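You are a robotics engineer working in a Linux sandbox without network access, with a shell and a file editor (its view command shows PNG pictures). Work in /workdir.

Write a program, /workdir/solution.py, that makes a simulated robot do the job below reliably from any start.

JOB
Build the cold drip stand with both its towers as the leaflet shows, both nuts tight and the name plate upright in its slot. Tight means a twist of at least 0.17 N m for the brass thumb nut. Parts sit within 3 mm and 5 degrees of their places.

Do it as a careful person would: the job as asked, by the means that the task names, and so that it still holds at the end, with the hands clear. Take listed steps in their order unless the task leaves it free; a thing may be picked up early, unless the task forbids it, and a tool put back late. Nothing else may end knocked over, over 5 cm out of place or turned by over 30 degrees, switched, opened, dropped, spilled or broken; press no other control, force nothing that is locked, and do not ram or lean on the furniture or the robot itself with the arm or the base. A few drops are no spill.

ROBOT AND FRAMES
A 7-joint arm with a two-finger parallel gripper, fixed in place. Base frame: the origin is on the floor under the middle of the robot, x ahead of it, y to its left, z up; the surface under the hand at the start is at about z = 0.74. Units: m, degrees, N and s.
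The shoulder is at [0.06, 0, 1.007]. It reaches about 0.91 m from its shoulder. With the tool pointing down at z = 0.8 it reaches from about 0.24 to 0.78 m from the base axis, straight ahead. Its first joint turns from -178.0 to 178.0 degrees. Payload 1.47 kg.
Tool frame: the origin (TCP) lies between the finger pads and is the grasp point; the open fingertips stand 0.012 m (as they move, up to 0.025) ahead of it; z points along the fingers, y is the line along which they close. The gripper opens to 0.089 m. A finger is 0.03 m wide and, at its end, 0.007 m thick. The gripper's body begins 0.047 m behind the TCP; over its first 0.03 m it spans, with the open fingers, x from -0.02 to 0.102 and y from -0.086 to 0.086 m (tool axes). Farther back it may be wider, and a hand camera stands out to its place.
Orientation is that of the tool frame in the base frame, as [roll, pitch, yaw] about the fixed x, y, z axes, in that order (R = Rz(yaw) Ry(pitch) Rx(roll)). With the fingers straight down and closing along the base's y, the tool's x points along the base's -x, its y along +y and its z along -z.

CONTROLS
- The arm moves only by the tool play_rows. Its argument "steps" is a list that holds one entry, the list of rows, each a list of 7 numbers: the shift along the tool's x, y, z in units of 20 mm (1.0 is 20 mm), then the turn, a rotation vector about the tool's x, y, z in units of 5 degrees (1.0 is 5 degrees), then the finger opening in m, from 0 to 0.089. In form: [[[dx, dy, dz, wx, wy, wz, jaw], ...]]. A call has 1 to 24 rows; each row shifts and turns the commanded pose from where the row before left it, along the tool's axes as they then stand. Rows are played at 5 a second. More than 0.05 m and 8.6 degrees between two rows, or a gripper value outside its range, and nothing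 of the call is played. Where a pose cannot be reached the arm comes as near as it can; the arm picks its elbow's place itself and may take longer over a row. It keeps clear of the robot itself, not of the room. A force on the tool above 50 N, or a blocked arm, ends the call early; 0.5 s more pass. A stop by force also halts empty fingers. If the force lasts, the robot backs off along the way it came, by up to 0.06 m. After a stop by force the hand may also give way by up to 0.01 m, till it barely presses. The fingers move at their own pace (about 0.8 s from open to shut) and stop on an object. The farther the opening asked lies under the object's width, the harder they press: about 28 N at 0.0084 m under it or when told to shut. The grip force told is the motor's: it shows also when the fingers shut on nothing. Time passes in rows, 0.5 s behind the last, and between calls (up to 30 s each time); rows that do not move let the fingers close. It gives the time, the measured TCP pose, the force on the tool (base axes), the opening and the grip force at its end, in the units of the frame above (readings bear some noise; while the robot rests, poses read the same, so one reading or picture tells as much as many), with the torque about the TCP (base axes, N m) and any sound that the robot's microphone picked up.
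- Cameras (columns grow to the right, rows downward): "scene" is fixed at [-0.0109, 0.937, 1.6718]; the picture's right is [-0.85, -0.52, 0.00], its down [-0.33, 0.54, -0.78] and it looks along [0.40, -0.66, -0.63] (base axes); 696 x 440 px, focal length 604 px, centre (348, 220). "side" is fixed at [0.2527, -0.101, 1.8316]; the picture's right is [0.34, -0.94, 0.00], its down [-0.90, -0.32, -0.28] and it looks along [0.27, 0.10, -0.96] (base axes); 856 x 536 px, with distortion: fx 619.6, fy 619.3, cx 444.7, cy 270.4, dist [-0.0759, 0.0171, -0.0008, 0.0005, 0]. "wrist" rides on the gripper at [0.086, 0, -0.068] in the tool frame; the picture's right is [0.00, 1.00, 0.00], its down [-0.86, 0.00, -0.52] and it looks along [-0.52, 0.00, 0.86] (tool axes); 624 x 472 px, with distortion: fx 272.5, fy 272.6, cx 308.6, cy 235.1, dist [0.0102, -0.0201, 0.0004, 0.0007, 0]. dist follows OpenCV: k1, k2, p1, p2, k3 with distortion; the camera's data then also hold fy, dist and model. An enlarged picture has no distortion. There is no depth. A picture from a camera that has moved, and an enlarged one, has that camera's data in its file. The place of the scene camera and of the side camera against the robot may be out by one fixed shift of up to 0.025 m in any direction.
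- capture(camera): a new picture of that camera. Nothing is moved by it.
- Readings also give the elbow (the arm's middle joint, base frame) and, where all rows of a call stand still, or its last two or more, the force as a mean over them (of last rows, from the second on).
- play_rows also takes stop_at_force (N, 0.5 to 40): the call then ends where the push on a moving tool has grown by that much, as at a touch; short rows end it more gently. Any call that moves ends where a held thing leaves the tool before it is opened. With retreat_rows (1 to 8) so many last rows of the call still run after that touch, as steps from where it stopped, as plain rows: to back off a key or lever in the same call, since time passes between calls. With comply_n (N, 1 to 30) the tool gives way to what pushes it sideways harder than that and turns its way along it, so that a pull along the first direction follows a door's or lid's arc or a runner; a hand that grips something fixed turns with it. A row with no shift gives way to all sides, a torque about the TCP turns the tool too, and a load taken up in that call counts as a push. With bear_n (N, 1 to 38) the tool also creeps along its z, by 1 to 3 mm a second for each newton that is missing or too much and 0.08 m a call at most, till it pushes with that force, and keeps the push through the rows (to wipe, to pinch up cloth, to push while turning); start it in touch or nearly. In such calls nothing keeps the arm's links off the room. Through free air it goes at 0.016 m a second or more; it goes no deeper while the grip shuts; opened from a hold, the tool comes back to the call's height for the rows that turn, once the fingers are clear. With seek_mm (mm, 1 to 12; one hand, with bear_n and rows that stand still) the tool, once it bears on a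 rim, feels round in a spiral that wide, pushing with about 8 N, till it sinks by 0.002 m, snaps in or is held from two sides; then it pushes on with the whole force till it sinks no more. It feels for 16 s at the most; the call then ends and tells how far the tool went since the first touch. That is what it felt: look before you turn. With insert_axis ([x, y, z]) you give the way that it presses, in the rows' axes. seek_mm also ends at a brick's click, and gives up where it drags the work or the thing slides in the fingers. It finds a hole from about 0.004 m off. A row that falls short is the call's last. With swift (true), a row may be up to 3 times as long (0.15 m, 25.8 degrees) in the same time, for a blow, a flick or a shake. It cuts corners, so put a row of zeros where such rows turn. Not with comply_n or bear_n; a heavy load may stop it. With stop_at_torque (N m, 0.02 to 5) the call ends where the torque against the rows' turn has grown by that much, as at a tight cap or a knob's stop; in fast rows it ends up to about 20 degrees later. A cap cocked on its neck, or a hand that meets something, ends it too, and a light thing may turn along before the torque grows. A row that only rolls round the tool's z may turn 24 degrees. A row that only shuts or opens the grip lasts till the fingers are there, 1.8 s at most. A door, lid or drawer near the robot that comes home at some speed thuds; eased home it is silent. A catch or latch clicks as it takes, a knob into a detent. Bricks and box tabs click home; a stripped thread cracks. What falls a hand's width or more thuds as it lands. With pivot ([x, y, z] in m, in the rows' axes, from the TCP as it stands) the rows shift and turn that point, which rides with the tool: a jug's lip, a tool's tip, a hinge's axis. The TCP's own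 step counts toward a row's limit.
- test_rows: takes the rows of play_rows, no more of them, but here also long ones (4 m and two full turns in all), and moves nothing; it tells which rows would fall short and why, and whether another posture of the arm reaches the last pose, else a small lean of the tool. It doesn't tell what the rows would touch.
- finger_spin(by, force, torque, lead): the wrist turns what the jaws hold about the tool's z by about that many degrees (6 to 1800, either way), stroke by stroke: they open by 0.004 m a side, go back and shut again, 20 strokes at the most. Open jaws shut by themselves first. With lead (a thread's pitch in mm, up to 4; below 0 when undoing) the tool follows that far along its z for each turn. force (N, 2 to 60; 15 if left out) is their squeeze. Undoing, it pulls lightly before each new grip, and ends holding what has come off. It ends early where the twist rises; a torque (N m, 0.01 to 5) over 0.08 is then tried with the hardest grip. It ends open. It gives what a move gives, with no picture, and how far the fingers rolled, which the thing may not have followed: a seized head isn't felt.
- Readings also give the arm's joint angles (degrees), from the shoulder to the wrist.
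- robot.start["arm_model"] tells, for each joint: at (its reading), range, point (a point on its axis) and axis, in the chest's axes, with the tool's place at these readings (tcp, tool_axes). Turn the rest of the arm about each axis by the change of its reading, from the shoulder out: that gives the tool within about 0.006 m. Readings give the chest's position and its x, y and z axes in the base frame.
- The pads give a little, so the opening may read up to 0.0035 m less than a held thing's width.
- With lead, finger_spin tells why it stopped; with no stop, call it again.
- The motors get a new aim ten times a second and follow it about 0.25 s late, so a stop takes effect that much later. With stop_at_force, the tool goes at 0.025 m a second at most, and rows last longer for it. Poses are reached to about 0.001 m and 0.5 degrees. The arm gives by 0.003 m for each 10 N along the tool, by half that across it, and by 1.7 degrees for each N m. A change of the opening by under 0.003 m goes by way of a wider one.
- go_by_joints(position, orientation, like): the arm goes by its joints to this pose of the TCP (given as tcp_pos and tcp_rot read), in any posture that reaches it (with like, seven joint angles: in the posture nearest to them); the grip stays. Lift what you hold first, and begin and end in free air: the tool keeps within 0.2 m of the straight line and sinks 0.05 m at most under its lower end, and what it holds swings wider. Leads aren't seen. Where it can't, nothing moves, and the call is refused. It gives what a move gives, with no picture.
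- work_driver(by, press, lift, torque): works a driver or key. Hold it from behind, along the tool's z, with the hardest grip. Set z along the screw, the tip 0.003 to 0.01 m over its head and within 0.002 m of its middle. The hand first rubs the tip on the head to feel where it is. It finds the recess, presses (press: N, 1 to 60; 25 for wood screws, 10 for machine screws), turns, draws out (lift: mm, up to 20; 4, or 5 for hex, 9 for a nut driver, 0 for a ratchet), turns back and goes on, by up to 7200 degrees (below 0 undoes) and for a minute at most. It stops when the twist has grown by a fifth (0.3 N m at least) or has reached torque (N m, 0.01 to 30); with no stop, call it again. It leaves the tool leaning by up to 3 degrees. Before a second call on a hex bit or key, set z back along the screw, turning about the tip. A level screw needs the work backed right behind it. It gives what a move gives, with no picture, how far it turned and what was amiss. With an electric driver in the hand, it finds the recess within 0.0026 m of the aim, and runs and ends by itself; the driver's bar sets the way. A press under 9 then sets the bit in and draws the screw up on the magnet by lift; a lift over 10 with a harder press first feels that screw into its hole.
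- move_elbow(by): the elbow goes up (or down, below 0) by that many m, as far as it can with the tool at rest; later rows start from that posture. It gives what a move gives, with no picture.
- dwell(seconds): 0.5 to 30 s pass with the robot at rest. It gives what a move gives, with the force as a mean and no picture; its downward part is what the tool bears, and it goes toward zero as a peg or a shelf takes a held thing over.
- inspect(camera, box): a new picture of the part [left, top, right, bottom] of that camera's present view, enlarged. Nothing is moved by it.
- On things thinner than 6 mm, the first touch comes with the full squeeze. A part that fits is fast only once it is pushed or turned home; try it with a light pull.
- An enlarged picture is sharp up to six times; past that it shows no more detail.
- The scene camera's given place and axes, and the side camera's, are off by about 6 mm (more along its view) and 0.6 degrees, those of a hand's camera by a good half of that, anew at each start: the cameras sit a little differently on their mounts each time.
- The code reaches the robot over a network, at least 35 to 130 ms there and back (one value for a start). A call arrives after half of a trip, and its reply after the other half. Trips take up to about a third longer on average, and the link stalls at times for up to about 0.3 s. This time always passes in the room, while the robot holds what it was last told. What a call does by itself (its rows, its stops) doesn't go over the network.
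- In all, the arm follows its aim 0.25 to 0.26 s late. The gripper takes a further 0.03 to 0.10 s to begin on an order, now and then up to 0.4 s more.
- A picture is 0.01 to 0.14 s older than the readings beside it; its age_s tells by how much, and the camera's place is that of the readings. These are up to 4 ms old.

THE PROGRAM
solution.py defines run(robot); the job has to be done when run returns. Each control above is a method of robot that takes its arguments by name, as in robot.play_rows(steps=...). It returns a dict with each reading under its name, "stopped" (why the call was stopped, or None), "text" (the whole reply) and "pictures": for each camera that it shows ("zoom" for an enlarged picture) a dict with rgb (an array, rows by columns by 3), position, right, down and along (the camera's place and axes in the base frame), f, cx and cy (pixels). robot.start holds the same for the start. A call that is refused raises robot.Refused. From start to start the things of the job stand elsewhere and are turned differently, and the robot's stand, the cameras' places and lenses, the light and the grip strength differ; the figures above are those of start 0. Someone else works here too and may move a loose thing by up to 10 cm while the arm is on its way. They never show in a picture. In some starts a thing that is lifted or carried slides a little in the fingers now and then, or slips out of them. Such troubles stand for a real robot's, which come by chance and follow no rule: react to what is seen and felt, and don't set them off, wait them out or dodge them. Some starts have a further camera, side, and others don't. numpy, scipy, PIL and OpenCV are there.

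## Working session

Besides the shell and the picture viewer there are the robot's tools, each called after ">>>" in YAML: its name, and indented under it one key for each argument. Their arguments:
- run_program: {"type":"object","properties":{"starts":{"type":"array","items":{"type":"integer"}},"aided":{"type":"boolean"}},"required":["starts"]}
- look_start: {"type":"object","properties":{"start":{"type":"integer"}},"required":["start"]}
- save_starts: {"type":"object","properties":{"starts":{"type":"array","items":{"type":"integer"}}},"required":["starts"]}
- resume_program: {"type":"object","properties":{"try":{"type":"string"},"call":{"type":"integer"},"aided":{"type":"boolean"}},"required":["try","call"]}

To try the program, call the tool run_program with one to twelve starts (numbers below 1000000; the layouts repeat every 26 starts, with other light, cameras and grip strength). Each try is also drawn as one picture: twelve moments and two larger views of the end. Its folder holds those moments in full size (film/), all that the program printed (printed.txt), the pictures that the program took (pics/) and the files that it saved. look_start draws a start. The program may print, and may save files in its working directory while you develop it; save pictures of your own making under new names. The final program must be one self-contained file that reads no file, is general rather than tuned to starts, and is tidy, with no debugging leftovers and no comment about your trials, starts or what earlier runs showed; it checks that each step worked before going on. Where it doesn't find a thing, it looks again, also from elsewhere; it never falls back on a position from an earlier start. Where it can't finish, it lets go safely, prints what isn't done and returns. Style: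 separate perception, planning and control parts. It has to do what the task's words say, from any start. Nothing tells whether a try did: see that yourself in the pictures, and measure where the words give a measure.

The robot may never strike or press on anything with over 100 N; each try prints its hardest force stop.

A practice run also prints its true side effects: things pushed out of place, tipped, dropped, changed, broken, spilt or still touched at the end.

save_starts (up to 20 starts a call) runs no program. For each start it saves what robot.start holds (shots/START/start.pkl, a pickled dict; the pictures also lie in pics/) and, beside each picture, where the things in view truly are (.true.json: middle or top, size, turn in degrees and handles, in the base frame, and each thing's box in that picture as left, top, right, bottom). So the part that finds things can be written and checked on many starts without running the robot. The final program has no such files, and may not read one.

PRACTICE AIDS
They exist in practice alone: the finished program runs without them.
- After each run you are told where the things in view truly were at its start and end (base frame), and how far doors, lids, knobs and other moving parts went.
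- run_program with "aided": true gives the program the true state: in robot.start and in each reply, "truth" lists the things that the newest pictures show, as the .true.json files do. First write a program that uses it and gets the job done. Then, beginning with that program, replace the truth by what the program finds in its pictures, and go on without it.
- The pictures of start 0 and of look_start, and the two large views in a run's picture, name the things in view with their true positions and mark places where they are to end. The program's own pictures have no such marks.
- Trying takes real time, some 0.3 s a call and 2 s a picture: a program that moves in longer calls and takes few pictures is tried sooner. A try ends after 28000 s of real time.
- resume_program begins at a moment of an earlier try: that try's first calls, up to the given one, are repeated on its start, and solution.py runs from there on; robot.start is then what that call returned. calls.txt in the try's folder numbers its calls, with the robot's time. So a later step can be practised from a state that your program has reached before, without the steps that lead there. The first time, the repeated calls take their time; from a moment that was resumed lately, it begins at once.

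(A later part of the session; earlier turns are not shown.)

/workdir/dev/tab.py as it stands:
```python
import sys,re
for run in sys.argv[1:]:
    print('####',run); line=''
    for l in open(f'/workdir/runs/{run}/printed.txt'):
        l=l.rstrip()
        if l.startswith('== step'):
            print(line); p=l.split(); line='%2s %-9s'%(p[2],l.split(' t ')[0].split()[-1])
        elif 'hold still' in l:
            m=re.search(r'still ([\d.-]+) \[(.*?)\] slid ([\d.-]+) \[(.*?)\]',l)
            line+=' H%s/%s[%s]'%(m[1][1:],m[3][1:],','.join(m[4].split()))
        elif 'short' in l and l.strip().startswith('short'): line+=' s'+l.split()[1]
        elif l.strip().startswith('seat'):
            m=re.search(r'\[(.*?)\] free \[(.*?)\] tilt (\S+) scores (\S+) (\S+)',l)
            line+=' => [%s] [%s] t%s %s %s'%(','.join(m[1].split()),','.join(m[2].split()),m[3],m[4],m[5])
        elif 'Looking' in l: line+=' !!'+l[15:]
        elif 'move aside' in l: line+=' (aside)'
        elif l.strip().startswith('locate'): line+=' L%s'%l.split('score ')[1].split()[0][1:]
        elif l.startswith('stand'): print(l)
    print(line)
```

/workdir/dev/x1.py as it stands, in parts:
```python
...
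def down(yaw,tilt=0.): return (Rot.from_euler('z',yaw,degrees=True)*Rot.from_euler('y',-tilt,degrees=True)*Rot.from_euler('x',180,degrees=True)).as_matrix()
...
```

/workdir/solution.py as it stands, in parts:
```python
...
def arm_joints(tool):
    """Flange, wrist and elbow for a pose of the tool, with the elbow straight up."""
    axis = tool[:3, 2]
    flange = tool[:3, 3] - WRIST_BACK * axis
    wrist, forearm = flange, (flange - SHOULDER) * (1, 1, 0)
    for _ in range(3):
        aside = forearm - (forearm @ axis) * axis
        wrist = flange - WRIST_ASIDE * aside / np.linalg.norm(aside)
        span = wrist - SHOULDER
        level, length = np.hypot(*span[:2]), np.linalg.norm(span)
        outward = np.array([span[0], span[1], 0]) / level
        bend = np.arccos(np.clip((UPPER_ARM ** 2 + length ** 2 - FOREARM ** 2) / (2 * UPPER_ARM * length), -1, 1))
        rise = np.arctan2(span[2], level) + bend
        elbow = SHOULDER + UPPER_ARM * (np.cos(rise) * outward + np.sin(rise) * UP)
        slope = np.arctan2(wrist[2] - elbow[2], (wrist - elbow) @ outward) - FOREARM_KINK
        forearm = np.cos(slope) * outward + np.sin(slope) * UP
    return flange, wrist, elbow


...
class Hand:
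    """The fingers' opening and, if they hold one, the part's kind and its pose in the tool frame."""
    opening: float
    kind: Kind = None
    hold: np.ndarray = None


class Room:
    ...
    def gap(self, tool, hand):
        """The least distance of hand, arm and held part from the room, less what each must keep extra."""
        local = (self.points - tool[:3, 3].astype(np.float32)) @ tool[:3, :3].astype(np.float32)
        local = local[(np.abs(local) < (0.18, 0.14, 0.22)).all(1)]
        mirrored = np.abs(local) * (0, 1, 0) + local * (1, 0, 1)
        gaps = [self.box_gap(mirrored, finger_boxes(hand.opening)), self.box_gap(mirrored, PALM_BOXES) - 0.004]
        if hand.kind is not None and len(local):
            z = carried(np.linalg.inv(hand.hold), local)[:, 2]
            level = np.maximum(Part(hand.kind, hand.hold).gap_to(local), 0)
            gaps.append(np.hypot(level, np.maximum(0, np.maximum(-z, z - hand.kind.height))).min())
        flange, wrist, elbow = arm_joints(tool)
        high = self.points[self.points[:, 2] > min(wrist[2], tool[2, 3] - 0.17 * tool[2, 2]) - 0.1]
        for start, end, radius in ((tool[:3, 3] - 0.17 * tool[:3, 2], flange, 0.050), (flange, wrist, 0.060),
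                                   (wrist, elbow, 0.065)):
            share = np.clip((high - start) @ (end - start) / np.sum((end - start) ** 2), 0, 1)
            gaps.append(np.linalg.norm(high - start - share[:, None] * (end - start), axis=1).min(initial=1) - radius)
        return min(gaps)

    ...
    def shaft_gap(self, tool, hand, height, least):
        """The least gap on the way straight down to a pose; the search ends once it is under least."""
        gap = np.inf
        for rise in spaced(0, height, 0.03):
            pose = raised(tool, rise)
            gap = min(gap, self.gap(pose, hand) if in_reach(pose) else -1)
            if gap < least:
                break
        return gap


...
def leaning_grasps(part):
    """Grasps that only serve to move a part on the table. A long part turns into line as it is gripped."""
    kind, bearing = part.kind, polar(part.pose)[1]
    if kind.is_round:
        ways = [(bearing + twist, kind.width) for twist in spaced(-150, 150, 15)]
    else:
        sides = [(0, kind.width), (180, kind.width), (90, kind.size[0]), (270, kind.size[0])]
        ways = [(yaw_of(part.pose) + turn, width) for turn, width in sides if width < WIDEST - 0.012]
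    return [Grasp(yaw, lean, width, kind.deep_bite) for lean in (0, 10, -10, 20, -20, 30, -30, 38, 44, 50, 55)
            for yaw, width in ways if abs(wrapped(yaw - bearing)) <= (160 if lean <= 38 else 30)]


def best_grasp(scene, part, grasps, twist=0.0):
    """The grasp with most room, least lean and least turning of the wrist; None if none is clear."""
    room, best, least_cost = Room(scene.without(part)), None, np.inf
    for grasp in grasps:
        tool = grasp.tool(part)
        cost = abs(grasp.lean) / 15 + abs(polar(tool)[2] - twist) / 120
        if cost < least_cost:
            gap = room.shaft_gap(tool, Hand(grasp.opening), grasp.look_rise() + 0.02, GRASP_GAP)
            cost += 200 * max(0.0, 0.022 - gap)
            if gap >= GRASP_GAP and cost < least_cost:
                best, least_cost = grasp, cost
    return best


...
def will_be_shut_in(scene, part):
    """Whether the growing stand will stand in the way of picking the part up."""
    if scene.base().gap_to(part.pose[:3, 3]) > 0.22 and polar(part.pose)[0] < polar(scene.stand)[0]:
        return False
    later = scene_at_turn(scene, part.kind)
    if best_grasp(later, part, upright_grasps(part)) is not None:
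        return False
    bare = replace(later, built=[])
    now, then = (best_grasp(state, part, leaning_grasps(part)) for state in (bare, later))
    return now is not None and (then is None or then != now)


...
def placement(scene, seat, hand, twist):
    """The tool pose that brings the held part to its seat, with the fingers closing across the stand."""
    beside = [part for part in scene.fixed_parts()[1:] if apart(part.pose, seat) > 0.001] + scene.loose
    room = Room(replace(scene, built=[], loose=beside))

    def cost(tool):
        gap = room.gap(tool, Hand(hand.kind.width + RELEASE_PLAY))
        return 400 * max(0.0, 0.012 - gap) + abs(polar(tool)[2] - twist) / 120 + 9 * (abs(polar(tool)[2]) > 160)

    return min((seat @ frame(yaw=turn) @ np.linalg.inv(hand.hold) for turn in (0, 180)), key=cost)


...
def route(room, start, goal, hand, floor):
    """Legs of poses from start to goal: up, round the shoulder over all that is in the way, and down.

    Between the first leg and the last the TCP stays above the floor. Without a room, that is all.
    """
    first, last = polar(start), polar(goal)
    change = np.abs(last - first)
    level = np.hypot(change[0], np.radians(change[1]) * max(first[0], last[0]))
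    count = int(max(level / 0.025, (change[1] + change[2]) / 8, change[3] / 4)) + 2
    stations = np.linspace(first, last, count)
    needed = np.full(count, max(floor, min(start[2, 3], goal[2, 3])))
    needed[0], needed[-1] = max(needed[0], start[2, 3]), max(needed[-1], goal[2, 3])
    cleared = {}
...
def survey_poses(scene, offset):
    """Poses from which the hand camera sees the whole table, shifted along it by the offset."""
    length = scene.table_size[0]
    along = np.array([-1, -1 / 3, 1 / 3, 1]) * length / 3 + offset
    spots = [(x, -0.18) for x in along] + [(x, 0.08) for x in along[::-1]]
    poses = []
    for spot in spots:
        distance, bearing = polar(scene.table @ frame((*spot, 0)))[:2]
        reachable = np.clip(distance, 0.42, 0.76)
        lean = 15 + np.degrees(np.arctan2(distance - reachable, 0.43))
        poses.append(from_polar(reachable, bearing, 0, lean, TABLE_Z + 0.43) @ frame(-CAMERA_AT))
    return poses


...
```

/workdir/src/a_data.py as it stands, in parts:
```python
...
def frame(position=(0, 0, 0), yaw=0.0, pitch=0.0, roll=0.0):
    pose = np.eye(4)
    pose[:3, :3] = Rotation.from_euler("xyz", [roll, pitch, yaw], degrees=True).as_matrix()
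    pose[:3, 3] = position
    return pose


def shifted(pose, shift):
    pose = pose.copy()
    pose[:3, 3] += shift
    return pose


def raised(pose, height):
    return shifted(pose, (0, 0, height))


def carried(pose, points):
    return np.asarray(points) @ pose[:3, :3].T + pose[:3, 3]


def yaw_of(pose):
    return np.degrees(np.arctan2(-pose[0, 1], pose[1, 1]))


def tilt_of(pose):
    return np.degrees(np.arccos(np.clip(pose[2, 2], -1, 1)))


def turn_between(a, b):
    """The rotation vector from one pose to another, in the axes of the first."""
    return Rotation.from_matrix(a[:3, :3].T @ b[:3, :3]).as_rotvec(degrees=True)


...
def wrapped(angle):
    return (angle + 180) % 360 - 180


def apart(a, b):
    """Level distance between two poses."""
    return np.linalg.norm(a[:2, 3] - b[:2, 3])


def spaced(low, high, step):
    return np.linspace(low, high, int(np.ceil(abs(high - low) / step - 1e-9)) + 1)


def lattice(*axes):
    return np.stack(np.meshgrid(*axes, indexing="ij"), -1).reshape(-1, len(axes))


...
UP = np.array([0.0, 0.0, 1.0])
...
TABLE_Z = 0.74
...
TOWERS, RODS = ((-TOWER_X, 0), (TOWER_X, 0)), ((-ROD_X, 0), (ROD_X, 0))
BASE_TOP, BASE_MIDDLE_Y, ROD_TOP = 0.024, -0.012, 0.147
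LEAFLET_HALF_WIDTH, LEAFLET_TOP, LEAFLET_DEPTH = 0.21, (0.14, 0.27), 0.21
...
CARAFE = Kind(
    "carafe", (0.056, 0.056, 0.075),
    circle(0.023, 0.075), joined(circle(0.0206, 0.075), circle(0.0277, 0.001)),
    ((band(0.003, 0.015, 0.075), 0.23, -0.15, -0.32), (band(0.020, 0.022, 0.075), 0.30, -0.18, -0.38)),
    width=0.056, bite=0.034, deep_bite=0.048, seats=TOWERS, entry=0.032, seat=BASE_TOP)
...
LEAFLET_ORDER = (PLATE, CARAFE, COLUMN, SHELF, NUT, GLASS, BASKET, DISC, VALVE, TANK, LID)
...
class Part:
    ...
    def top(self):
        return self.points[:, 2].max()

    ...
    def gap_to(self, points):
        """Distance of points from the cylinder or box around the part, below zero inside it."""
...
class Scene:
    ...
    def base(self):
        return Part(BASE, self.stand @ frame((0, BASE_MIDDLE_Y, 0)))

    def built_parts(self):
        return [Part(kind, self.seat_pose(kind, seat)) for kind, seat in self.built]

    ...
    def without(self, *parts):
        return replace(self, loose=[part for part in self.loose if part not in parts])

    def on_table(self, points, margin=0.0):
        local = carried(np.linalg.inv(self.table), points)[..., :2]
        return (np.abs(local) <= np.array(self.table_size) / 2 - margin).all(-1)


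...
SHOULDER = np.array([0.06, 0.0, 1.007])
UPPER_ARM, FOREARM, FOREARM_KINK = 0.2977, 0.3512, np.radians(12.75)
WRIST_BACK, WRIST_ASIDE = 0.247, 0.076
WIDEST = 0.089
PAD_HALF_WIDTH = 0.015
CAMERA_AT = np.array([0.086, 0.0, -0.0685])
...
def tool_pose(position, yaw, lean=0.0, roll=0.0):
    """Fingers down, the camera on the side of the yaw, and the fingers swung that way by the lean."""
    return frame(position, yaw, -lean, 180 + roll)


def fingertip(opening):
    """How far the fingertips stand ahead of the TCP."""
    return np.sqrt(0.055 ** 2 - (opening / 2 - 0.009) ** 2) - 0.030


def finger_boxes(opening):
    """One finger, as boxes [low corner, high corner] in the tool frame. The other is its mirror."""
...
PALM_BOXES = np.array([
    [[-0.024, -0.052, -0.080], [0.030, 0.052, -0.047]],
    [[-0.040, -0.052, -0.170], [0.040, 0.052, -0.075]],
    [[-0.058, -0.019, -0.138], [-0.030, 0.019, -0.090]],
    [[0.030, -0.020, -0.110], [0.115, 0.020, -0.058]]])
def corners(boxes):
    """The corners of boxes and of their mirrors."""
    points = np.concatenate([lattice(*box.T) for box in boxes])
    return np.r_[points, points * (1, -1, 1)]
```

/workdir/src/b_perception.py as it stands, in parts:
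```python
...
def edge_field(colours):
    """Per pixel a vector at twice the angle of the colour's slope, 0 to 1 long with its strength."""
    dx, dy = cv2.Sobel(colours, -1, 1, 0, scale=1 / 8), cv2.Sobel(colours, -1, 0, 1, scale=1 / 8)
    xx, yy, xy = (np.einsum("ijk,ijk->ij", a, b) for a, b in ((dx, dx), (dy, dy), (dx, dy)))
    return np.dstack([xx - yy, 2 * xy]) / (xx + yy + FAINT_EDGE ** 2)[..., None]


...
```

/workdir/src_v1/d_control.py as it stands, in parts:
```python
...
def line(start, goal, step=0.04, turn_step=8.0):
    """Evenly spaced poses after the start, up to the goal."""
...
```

```bash
cd /workdir; python3 dev/tab.py 015_start1 015_start3 015_start5 | cut -c1-200
```

```text
#### 015_start1
stand [517.28  70.29] -89.9361218240869 mount [-1.85  3.18  1.05 -2.78  5.47  6.96 -3.01]

 0 plate     (aside) L.79 L.98 H.85/.86[0.5,-0.5,0.] s6.8 s0.0 => [-0.1,-0.4] [-1.3,-0.4,1.4] t0.6 0.99 0.99
 1 carafe    L.69 H.56/.57[0.,-0.5,0.] s-0.0 s-0.1 => [-0.2,0.] [0.4,-0.,0.5] t0.2 0.78 0.79
 2 carafe    (aside) L.72 !!the carafe slipped out of the fingers.
 3 column    L.91 H.16/.53[-0.5,-4.,0.] s0.4 => [1.1,-0.5] [0.9,-0.7,0.7] t0.2 0.58 0.58
 4 column    L.91 H.63/.63[0.5,-0.5,0.] s-0.1 => [1.1,-1.4] [1.1,-1.8,0.7] t0.3 0.66 0.66
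 5 shelf     L.95 H.82/.81[0.5,0.,0.] s10.3 s10.1 s9.8 s10.9 s10.8 s-0.2 s-0.2 => [0.,-0.8] [-0.3,-0.8,0.5] t0.2 0.77 0.79
 6 nut       L.83 H.88/.87[-0.5,0.5,0.] s7.1 s6.6 s7.7 s7.7 s-0.7 => [4.,-1.5] [4.1,-1.5,0.1] t0.7 0.50 0.49
 7 nut       L.93 H.82/.84[-1.5,1.5,0.] s6.6 s-0.1 => [4.4,-0.4] [3.1,-0.5,2.4] t0.4 0.85 0.93
 8 glass     L.84 H.71/.66[-0.5,0.,0.] s0.0 s0.2 => [-0.3,-0.] [-1.2,0.,0.4] t0.6 0.88 0.90
 9 glass     L.69 H.65/.65[-1.,0.,0.] s0.1 => [-0.6,0.1] [-1.7,0.2,0.6] t0.6 0.82 0.84
10 basket    L.84 H.57/.68[1.,-2.,0.] s-0.1 => [-0.3,0.] [-1.1,-0.3,1.1] t0.3 0.76 0.78
11 basket    L.72 !!the filter basket slipped out of the fingers. L.86 H.61/.71[1.,-1.5,0.] s0.0 => [0.,-0.] [-0.4,0.1,1.] t0.2 0.72 0.77
12 disc      L.80 H.51/.68[-1.5,-0.5,-10.] s-0.6 => [0.6,2.7] [0.5,2.6,0.1] t0.7 0.38 0.37
13 disc      L.86 H.63/.75[-1.5,0.5,2.5] s0.2 => [-0.7,-0.2] [-0.4,-0.1,-0.4] t0.3 0.56 0.56
14 valve     L.95 H.85/.85[0.,0.,0.] s0.6 => [1.,-0.5] [0.8,-0.5,0.6] t0.3 0.94 0.94
15 valve     L.95 H.83/.84[0.5,-0.5,0.] s0.5 => [0.4,0.2] [0.2,0.2,0.4] t0.4 0.93 0.93
16 tank      L.75 H.55/.58[0.,-0.5,0.] s0.0 s0.0 => [-1.,-0.1] [-1.7,-0.1,0.6] t0.3 0.76 0.76
17 tank      (aside) L.78 L.80 H.57/.60[0.,-0.5,0.] s0.1 => [-0.8,-0.5] [-1.5,-0.5,0.6] t0.4 0.76 0.77
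18 lid       L.75 H.73/.78[-0.5,-0.5,2.5] s-0.1 => [-0.8,-0.5] [-1.4,-0.5,0.5] t1.2 0.79 0.82
19 lid       L.81 H.68/.80[-1.,-1.,2.5] s-0.2 s-0.1 => [-0.1,-0.2] [-0.7,-0.3,0.5] t1.2 0.78 0.81
#### 015_start3
stand [493.06 309.24] -44.93416063887765 mount [ 1.1   1.99  1.45  3.77 -0.07 -0.77 -0.68]

 0 plate     (aside) L.71 L.99 H.65/.97[1.,2.5,0.] s7.5 s7.5 s7.4 s0.7 => [-0.3,-0.1] [-0.6,-0.1,0.5] t0.0 0.99 0.99
 1 carafe    L.72 H.49/.69[0.5,-1.,0.] s-0.3 s-0.2 => [-0.,0.] [0.6,0.,0.7] t0.2 0.77 0.79
 2 carafe    L.73 H.47/.65[0.5,-1.,0.] s-0.0 s1.3 => [0.8,-0.2] [0.7,-0.2,0.5] t0.2 0.67 0.69
 3 column    L.85 H.60/.64[0.,-0.5,0.] s0.0 => [0.9,-0.5] [0.6,-0.6,1.1] t0.3 0.61 0.64
 4 column    L.84 H.61/.64[0.,-0.5,0.] s-0.1 => [1.6,0.] [1.3,-0.1,1.2] t0.3 0.63 0.66
 5 shelf     L.94 H.19/.89[0.,4.,0.] s0.5 => [0.1,0.1] [-0.3,0.1,0.6] t0.2 0.83 0.84
 6 nut       L.85 H.86/.86[1.,-1.,2.5] s0.2 => [4.7,-0.7] [3.1,-0.7,2.4] t0.6 0.77 0.90
 7 nut       (aside) L.82 L.90 H.93/.92[0.,-0.5,0.] s-0.2 => [-5.,-0.8] [-3.9,-0.8,1.7] t0.7 0.72 0.86
 8 glass     L.67 H.60/.67[1.,-1.,0.] s19.8 s-0.0 => [0.2,-0.2] [0.7,-0.2,0.] t0.4 0.75 0.77
 9 glass     L.78 H.48/.69[0.,3.,0.] s0.6 => [-0.,0.9] [0.9,0.9,0.7] t0.4 0.74 0.77
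10 basket    L.79 H.36/.77[1.,1.,0.] s2.0 s1.7 => [-1.9,-0.9] [-2.,-1.,0.7] t0.7 0.77 0.87
11 basket    L.72 H.56/.78[1.,-2.,0.] s2.1 s1.7 => [-0.8,0.1] [-0.2,0.4,1.3] t0.2 0.80 0.90
12 disc      L.85 H.59/.72[-2.5,1.5,0.] s-0.4 => [-2.,-2.8] [-1.8,-2.7,-0.1] t0.8 0.65 0.67
13 disc      L.82 H.60/.67[3.,-3.5,-7.5] s-0.2 => [-2.1,0.] [-2.2,0.2,-0.1] t1.5 0.70 0.72
14 valve     L.87 H.76/.84[1.,-1.,0.] s0.8 s0.5 => [-0.4,0.3] [-0.6,0.2,0.4] t1.0 0.83 0.90
15 valve     L.87 H.69/.75[1.,-1.,0.] s0.3 => [-0.2,0.7] [-0.5,0.7,0.3] t0.9 0.80 0.85
16 tank      L.80 H.48/.72[0.5,-1.,0.] s1.0 => [-0.3,0.4] [0.,0.6,0.5] t0.2 0.81 0.82
17 tank      L.79 H.44/.63[0.5,-1.,0.] s-0.2 => [0.4,0.5] [0.8,0.5,0.6] t0.2 0.75 0.77
18 lid       L.77 H.50/.82[0.,3.,0.] s1.1 s1.0 => [-0.1,0.4] [0.3,0.4,0.3] t0.8 0.86 0.88
19 lid       (aside) L.89 L.87 H.83/.84[-0.5,0.,0.] s-0.2 s-0.2 => [0.5,-0.1] [0.9,-0.,0.5] t0.5 0.87 0.87
#### 015_start5
stand [527.95 344.34] -44.943695010554926 mount [ 0.91  3.86  4.51  0.67 -0.62 -1.13 -0.91]

 0 plate     (aside) L.80 (aside) L.97 L.99 H.85/.93[-8.,-3.,12.5] s-0.0 s-0.2 => [-0.3,0.4] [-0.5,0.4,0.2] t0.4 0.98 0.98
 1 carafe    L.76 H.52/.61[0.5,-1.,0.] s0.1 => [-0.1,0.8] [0.6,0.9,0.9] t0.2 0.74 0.77
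 2 carafe    (aside) L.04 !!the carafe isn't where it was. (aside) L.72 L.75 H.46/.58[0.5,-1.,0.] s0.1 s0.3 => [0.6,-0.3] [0.4,-0.2,0.7] t0.2 0.69 0.71
 3 column    L.88 H.58/.64[0.,-1.,0.] s-0.2 => [1.4,-0.] [0.8,-0.2,1.] t0.2 0.58 0.62
 4 column    L.86 H.31/.62[0.,-2.,0.] s1.3 => [0.7,-0.7] [-0.2,-0.8,1.3] t0.1 0.67 0.68
 5 shelf     L.95 H.74/.80[0.,-0.5,0.] s0.0 => [0.4,0.1] [0.1,0.,0.5] t0.2 0.83 0.83
 6 nut       L.91 H.81/.85[0.5,-0.5,2.5] s-0.1 => [4.7,-0.3] [3.4,-0.3,2.3] t0.8 0.77 0.87
 7 nut       L.89 H.90/.90[-0.5,0.5,0.] s0.0 => [4.8,-0.2] [3.4,-0.4,2.5] t0.8 0.73 0.87
 8 glass     L.84 H.58/.63[0.,-0.5,0.] s-0.2 => [-0.5,-0.1] [-1.5,-0.2,0.6] t0.5 0.87 0.88
 9 glass     (aside) L.68 L.71 H.59/.68[0.,-0.5,0.] s19.8 s19.6 s19.5 s19.3 s18.4 s18.7 s18.5 s18.5 s17.6 s17.3 s16.9 s17.0 s17.4 s17.3 !!the brew glass doesn't go into its place. L.84 H.52/.61[0.,-0.
10 basket    L.72 H.60/.69[0.5,-1.,0.] s0.1 => [-0.5,-0.5] [-0.9,-0.1,1.1] t0.3 0.69 0.82
11 basket    L.66 H.71/.75[0.5,-0.5,0.] s0.8 => [0.1,-0.9] [-0.,-1.9,0.1] t1.4 0.70 0.71
12 disc      L.77 H.62/.72[1.,-1.5,-15.] s0.8 => [-1.7,-1.] [-2.,-0.6,0.1] t1.3 0.51 0.50
13 disc      L.82 H.63/.70[3.,-3.5,0.] s-0.4 => [-0.4,-2.3] [-1.,-2.2,0.7] t1.2 0.54 0.58
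14 valve     L.92 H.76/.81[0.5,-0.5,0.] s0.4 => [0.5,-0.4] [0.2,-0.5,0.8] t0.6 0.85 0.92
15 valve     (aside) L.89 L.87 H.65/.72[0.5,-1.,0.] s-0.1 => [0.3,-0.3] [0.1,-0.2,0.5] t0.9 0.80 0.88
16 tank      L.73 H.49/.64[0.,-1.,0.] s0.0 s-0.1 => [0.1,0.2] [0.6,0.2,0.7] t0.1 0.79 0.81
17 tank      L.74 H.37/.51[0.5,-1.,0.] s-0.1 => [0.4,-0.1] [0.8,-0.1,0.4] t0.2 0.74 0.75
18 lid       L.84 H.78/.75[-0.5,0.5,0.] s-0.3 => [0.8,0.6] [1.2,0.7,0.3] t0.8 0.83 0.85
19 lid       (aside) L.91 L.86 H.77/.77[-0.5,-0.5,0.] s-0.2 => [0.1,0.1] [0.2,0.2,0.1] t0.5 0.85 0.87
```

```bash
cd /workdir; cat > src/c_planning.py <<'E'


# ======================================================================================
# Planning
# ======================================================================================

FINGER_PLAY = 0.016     # by how much the fingers open wider than a part to take it
RELEASE_PLAY = 0.012    # and to let it go
LOOK_AHEAD = 0.020      # from the hand's lowest point down to a part's top when it is looked at
GRASP_GAP, TRAVEL_GAP = 0.005, 0.020
NEAREST, FARTHEST = 0.084, UPPER_ARM + FOREARM - 0.010     # from the shoulder to the wrist
MOST_TWIST, MOST_ROLL = 160, 25
RIGHTING_LEAN, RIGHTING_TURN = -28, 95
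LEAFLET_SURFACE = np.array([(x, *(share * np.array(LEAFLET_TOP)))
                            for x in spaced(-LEAFLET_HALF_WIDTH, LEAFLET_HALF_WIDTH, 0.012)
                            for share in spaced(0, 1, 0.04)])


class Polar(NamedTuple):
    """A pose of the tool as seen from the shoulder. The twist is its yaw against the bearing."""
    distance: float
    bearing: float
    twist: float = 0.0
    lean: float = 0.0
    roll: float = 0.0

    def at(self, z):
        x, y = carried(frame(SHOULDER, self.bearing), (self.distance, 0, 0))[:2]
        return tool_pose((x, y, z), self.bearing + self.twist, self.lean, self.roll)


def polar(pose):
    x, y = pose[:2, 3] - SHOULDER[:2]
    bearing, yaw, lean, roll = np.degrees(np.arctan2(
        [y, pose[1, 0], pose[2, 0], -pose[2, 1]], [x, pose[0, 0], np.hypot(*pose[:2, 0]), -pose[2, 2]]))
    return Polar(np.hypot(x, y), bearing, wrapped(yaw - bearing), lean, roll)


def arm_joints(tool):
    """Flange, wrist and elbow for a pose of the tool, with the elbow straight up."""
    axis = tool[:3, 2]
    flange = tool[:3, 3] - WRIST_BACK * axis
    forearm = (flange - SHOULDER) * (1, 1, 0)
    for _ in range(3):
        aside = forearm - (forearm @ axis) * axis
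        wrist = flange - WRIST_ASIDE * aside / np.linalg.norm(aside)
        span = wrist - SHOULDER
        level, length = np.hypot(*span[:2]), np.linalg.norm(span)
        outward = np.array([span[0], span[1], 0]) / level
        bend = np.arccos(np.clip((UPPER_ARM ** 2 + length ** 2 - FOREARM ** 2) / (2 * UPPER_ARM * length), -1, 1))
        rise = np.arctan2(span[2], level) + bend
        elbow = SHOULDER + UPPER_ARM * (np.cos(rise) * outward + np.sin(rise) * UP)
        slope = np.arctan2(wrist[2] - elbow[2], (wrist - elbow) @ outward) - FOREARM_KINK
        forearm = np.cos(slope) * outward + np.sin(slope) * UP
    return flange, wrist, elbow


def in_reach(tool):
    span = arm_joints(tool)[1] - SHOULDER
    return np.linalg.norm(span) < FARTHEST and np.linalg.norm(span[:2]) > NEAREST


@dataclass
class Hand:
    """The fingers' opening and, if they hold one, the part's kind and its pose in the tool frame."""
    opening: float
    kind: Kind = None
    hold: np.ndarray = None

    def hang(self, tool):
        """How far the lowest point of hand and held part lies under the TCP."""
        points = corners(np.r_[finger_boxes(self.opening), PALM_BOXES])
        if self.kind is not None:
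            points = np.r_[points, Part(self.kind, self.hold).points]
        return -(points @ tool[2, :3]).min()

    def above(self, tool, z):
        """The pose moved up or down until its lowest point is at a height."""
        return raised(tool, z + self.hang(tool) - tool[2, 3])


def box_gap(points, boxes):
    """The least distance of points in the tool frame from boxes or their mirrors."""
    points = np.abs(points) * (0, 1, 0) + points * (1, 0, 1)
    outside = np.maximum(np.maximum(boxes[:, 0] - points[:, None], points[:, None] - boxes[:, 1]), 0)
    return np.sqrt(np.einsum("ijk,ijk->ij", outside, outside).min(initial=1))


class Room:
    """All that the arm has to keep clear of: the table, and points on what stands on it."""

    def __init__(self, scene):
        rods = np.concatenate([lattice([x], [y], spaced(0, ROD_TOP, 0.006)) for x, y in RODS])
        self.points = np.concatenate(
            [carried(scene.leaflet, LEAFLET_SURFACE), carried(scene.stand, rods), scene.base().points]
            + [part.points for part in scene.built_parts() + scene.loose]).astype(np.float32)

    def gap(self, tool, hand):
        """The least distance of hand, arm and held part from the room, less what each must keep extra."""
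        local = (self.points - tool[:3, 3].astype(np.float32)) @ tool[:3, :3].astype(np.float32)
        local = local[(np.abs(local) < (0.18, 0.14, 0.22)).all(1)]
        gaps = [box_gap(local, finger_boxes(hand.opening)), box_gap(local, PALM_BOXES) - 0.004,
                carried(tool, corners(PALM_BOXES))[:, 2].min() - TABLE_Z]
        if hand.kind is not None:
            gaps.append(Part(hand.kind, hand.hold).gap_to(local).min(initial=1))
        flange, wrist, elbow = arm_joints(tool)
        neck = tool[:3, 3] - 0.17 * tool[:3, 2]
        high = self.points[self.points[:, 2] > min(wrist[2], neck[2]) - 0.1]
        for start, end, radius in ((neck, flange, 0.050), (flange, wrist, 0.060), (wrist, elbow, 0.065)):
            share = np.clip((high - start) @ (end - start) / np.sum((end - start) ** 2), 0, 1)
            distances = np.linalg.norm(high - start - share[:, None] * (end - start), axis=1)
            gaps.append(distances.min(initial=start[2] - TABLE_Z) - radius)
        return min(gaps)

    def shaft_gap(self, tool, hand, height, least):
        """The least gap on the way straight down to a pose; the search ends once it is under least."""
        gap = np.inf
        for rise in spaced(0, height, 0.03):
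            pose = raised(tool, rise)
            gap = min(gap, self.gap(pose, hand) if in_reach(pose) else -1)
            if gap < least:
                break
        return gap


@dataclass(eq=False)
class Grasp:
    """The pose of a part in the tool frame, and its width between the pads."""
    hold: np.ndarray
    width: float

    @property
    def opening(self):
        return min(WIDEST, self.width + FINGER_PLAY)

    def tool(self, part):
        return part.pose @ np.linalg.inv(self.hold)

    def lookout(self, part):
        """The pose from which the part is looked at before it is gripped."""
        return Hand(self.opening).above(self.tool(part), part.top + LOOK_AHEAD)

    def taken(self, part, tool):
        """The hand once its fingers, at the measured pose, have centred the part and turned it into line."""
        x, _, z = (np.linalg.inv(tool) @ self.tool(part))[:3, 3]
        return Hand(self.width, part.kind, frame((x, 0, z), pitch=turn_between(tool, self.tool(part))[1]) @ self.hold)


def reach_down(point, yaw, lean, width):
    """The tool pose whose pads reach down to a point. With a lean, it lies toward their lower corner."""
    pose, tip = tool_pose((0, 0, 0), yaw, lean), fingertip(width)
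    x, y, _ = carried(pose, (-PAD_HALF_WIDTH * np.clip(lean / 50, -1, 1), 0, tip))
    drop = tip * np.cos(np.radians(lean)) + PAD_HALF_WIDTH * abs(np.sin(np.radians(lean)))
    return shifted(pose, np.add(point, (-x, -y, drop)))


def top_grasp(kind, yaw, lean=0.0, width=None, bite=None):
    """A grasp of an upright part, with the yaw and the lean in the part's frame."""
    width, bite = width or kind.width, bite or kind.bite
    return Grasp(np.linalg.inv(reach_down((0, 0, kind.height - bite), yaw, lean, width)), width)


def building_grasps(part):
    """Grasps with which a part can be put into its place."""
    if part.has_fallen:
        return []
    return [top_grasp(part.kind, yaw) for yaw in range(0, 360, 10 if part.kind.is_round else 180)]


def lying_grasps(part, turn, leans):
    """Grasps round the waist of a fallen part, with the camera turned from the side of its top."""
    kind, lowest = part.kind, part.points[:, 2].min()
    heading = np.degrees(np.arctan2(part.pose[1, 2], part.pose[0, 2]))
    grasps = []
    for lean, height in lattice(leans, np.linspace(*kind.waist, 3)):
        waist = carried(part.pose, (0, 0, height))
        bite = min(0.010, waist[2] - max(lowest, TABLE_Z) - 0.002)
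        hold = np.linalg.inv(reach_down(waist - (0, 0, bite), heading + turn, lean, kind.size[0])) @ part.pose
        grasps += [Grasp(hold @ frame(yaw=spin), kind.size[0]) for spin in range(0, 360, 20 if kind.is_round else 360)]
    return grasps


def righting_grasps(part):
    """Grasps that bring a part a step nearer to its place."""
    return lying_grasps(part, 0, [RIGHTING_LEAN]) if part.has_fallen else building_grasps(part)


def moving_grasps(part):
    """Grasps that only serve to move a part on the table."""
    kind = part.kind
    if part.has_fallen:
        return [grasp for turn in (0, 180) for grasp in lying_grasps(part, turn, [0, 15, -15, 30, 45])]
    if kind.is_round:
        ways = [(polar(part.pose).bearing - yaw_of(part.pose) + twist, kind.width) for twist in range(-150, 165, 15)]
    else:
        ways = [(0, kind.width), (180, kind.width), (90, kind.size[0]), (270, kind.size[0])]
    return [top_grasp(kind, yaw, lean, width, kind.deep_bite) for lean in (0, 10, -10, 20, -20, 30, -30, 38, 44, 50, 55)
            for yaw, width in ways if width < WIDEST - 0.012]


def best_grasp(scene, part, grasps, twist=0.0):
    """The grasp with most room, least lean and least turning of the wrist; None if none is clear."""
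    room, best, least_cost = Room(scene.without(part)), None, np.inf
    for grasp in grasps:
        tool = grasp.tool(part)
        way = polar(tool)
        cost = abs(way.lean) / 15 + abs(way.roll) / 8 + abs(way.twist - twist) / 120
        if cost >= least_cost or abs(way.roll) > MOST_ROLL or abs(way.twist) > MOST_TWIST:
            continue
        if (Hand(grasp.opening).hang(tool) > tool[2, 3] - TABLE_Z
                or box_gap(Part(part.kind, grasp.hold).points, PALM_BOXES) < 0.003):
            continue
        gap = room.shaft_gap(tool, Hand(grasp.opening), grasp.lookout(part)[2, 3] - tool[2, 3] + 0.02, GRASP_GAP)
        cost += 200 * max(0.0, 0.022 - gap)
        if gap >= GRASP_GAP and cost < least_cost:
            best, least_cost = grasp, cost
    return best


def scene_at_turn(scene, kind):
    """The scene as it will be when the last part of a kind is fetched."""
    earlier = LEAFLET_ORDER[:LEAFLET_ORDER.index(kind)]
    built = [(other, seat) for other in earlier for seat in other.seats]
    built += [(kind, seat) for seat in kind.seats if len(kind.seats) > 1]
    return replace(scene, built=built, loose=[part for part in scene.loose if part.kind not in earlier])


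def will_be_shut_in(scene, part):
    """Whether the growing stand will stand in the way of picking the part up."""
    if scene.base().gap_to(part.middle) > 0.22 and polar(part.pose).distance < polar(scene.stand).distance:
        return False
    later = scene_at_turn(scene, part.kind)
    if best_grasp(later, part, building_grasps(part)):
        return False
    grasps = moving_grasps(part)
    now, then = (best_grasp(state, part, grasps) for state in (replace(later, built=scene.built), later))
    return now is not None and then is not now


def free_spot(scene, part, hand, tilt):
    """The tool pose at which a part can be set down at a tilt so that it can be picked up in its turn."""
    others, kind = scene.without(part), part.kind
    half = np.array(scene.table_size) / 2
    spots = carried(scene.table, lattice(spaced(-half[0], half[0], 0.02), spaced(-half[1], half[1], 0.02), [0]))
    distances, radius = np.linalg.norm(spots[:, :2] - SHOULDER[:2], axis=1), kind.size[0] / 2
    space = np.min([other.gap_to(spots) for other in others.loose + [scene.base()]], 0) - radius
    nearest, farthest = (0.36, 0.62) if part.has_fallen else (0.28, 0.68)
    usable = scene.on_table(spots, radius + 0.04) & (distances > nearest) & (distances < farthest) & (space > 0.02)
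    costs = np.linalg.norm(spots - part.middle, axis=1) + 6 * np.maximum(0, 0.055 - space)

    upright_lean = np.degrees(np.arctan2(hand.hold[0, 2], -hand.hold[2, 2]))
    twist = polar(part.pose @ np.linalg.inv(hand.hold)).twist
    twists = np.copysign(90, [twist, -twist]) if part.has_fallen else [twist]
    room, later = Room(others), scene_at_turn(others, kind)
    for spot in spots[usable][np.argsort(costs[usable])]:
        for twist in twists:
            tool = tool_pose(spot, polar(frame(spot)).bearing + twist, upright_lean - np.copysign(tilt, upright_lean))
            tool = hand.above(shifted(tool, spot - Part(kind, tool @ hand.hold).middle), TABLE_Z)
            moved = Part(kind, tool @ hand.hold)
            if (room.shaft_gap(tool, hand, 0.09, 0.010) >= 0.010
                    and all(best_grasp(state, moved, righting_grasps(moved)) for state in (later, others))):
                return tool
    return None


@dataclass
class Move:
    """A part, its grasp, and the tool pose at which it is set down."""
    part: Part
    grasp: Grasp
    release: np.ndarray


def plan_move(scene, part):
    """How to stand a part up or to bring it where it can be gripped better; None if there is no way."""
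    tilt = tilt_of(part.pose) if part.has_fallen else 0.0
    ways = [(righting_grasps(part), max(0.0, tilt - RIGHTING_TURN))] if part.has_fallen else []
    for grasps, tilt_after in ways + [(moving_grasps(part), tilt)]:
        grasp = best_grasp(scene, part, grasps)
        if grasp is not None:
            release = free_spot(scene, part, Hand(grasp.opening, part.kind, grasp.hold), tilt_after)
            if release is not None:
                return Move(part, grasp, release)
    return None


def plan_access(scene, part):
    """The move of a part, or else of a neighbour without which it can be gripped; None if there is none."""
    neighbours = sorted(scene.without(part).loose, key=lambda other: apart(other.pose, part.pose))[:8]
    blockers = (other for other in neighbours if best_grasp(scene.without(other), part, moving_grasps(part)))
    return plan_move(scene, part) or next(filter(None, (plan_move(scene, other) for other in blockers)), None)


def placement(scene, seat, hand, twist):
    """The tool pose that brings the held part to its seat, with the fingers closing across the stand."""
    beside = [part for part in scene.built_parts() if apart(part.pose, seat) > 0.001] + scene.loose
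    room = Room(replace(scene, built=[], loose=beside))

    def cost(tool):
        gap, way = room.gap(tool, Hand(hand.kind.width + RELEASE_PLAY)), polar(tool)
        return 400 * max(0.0, 0.012 - gap) + abs(way.twist - twist) / 120 + 9 * (abs(way.twist) > MOST_TWIST)

    tools = [seat @ frame(yaw=turn) @ np.linalg.inv(hand.hold) for turn in (0, 180)]
    if hand.kind.is_round:
        tools = [seat @ frame(yaw=turn - yaw_of(np.linalg.inv(seat) @ tools[0])) @ np.linalg.inv(hand.hold)
                 for turn in (0, 180)]
    return min(tools, key=cost)


def travel_floor(scene, hand):
    """The height at which hand and held part pass over every loose part, wherever it is."""
    tallest = max([part.kind.height for part in scene.loose] + [CARAFE.height if hand.kind is None else 0])
    return TABLE_Z + tallest + TRAVEL_GAP


def route(room, start, goal, hand, floor):
    """Legs of poses from start to goal: up, round the shoulder over all that is in the way, and down.

    Between the first leg and the last, hand and part stay above the floor. Without a room, that is all.
    """
    first, last = polar(start), polar(goal)
    change = Polar(*np.abs(np.subtract(last, first)))
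    level = np.hypot(change.distance, np.radians(change.bearing) * max(first.distance, last.distance))
    count = int(max(level / 0.025, (change.bearing + change.twist) / 8, (change.lean + change.roll) / 4)) + 2
    stations = [Polar(*values) for values in np.linspace(first, last, count)]
    needed = np.array([max(floor + hand.hang(station.at(0)), min(start[2, 3], goal[2, 3])) for station in stations])
    needed[0], needed[-1] = max(needed[0], start[2, 3]), max(needed[-1], goal[2, 3])

    @cache
    def pose_at(index, z):
        station = stations[index]
        while station.distance > 0.4 and not in_reach(station.at(z)):
            station = station._replace(distance=station.distance - 0.004)
        return station.at(z)

    @cache
    def is_clear(index, z):
        return room is None or room.gap(pose_at(index, z), hand) >= TRAVEL_GAP

    for _ in range(60):
        heights = ndimage.maximum_filter1d(needed, 3)
        heights = np.minimum(np.maximum.accumulate(heights), np.maximum.accumulate(heights[::-1])[::-1])
        heights = (heights - 0.03 * np.abs(np.arange(count)[:, None] - np.arange(count))).max(1)
        low = np.array([not is_clear(index, z) for index, z in enumerate(heights)])
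        if not low.any():
            poses = [pose_at(index, z) for index, z in enumerate(heights)]
            return [start, poses[0]], poses, [poses[-1], goal]
        needed[low] = heights[low] + 0.01
    return None


def survey_poses(scene, offset):
    """Poses from which the hand camera sees the whole table, shifted along it by the offset."""
    along = np.array([-1, -1 / 3, 1 / 3, 1]) * scene.table_size[0] / 3 + offset
    poses = []
    for spot in [(x, -0.18) for x in along] + [(x, 0.08) for x in along[::-1]]:
        distance, bearing = polar(scene.table @ frame((*spot, 0)))[:2]
        reachable = np.clip(distance, 0.42, 0.76)
        lean = 15 + np.degrees(np.arctan2(distance - reachable, 0.43))
        poses.append(Polar(reachable, bearing, 0, lean).at(TABLE_Z + 0.43) @ frame(-CAMERA_AT))
    return poses


def stand_poses(scene):
    """Close views of the stand from three sides."""
    z = max([TABLE_Z + 0.20] + [part.top + 0.05 for part in scene.built_parts()])
    return [Polar(*polar(scene.stand)[:2], twist).at(z) for twist in (-90, 0, 90)]
E
```

```text
(no output)
```

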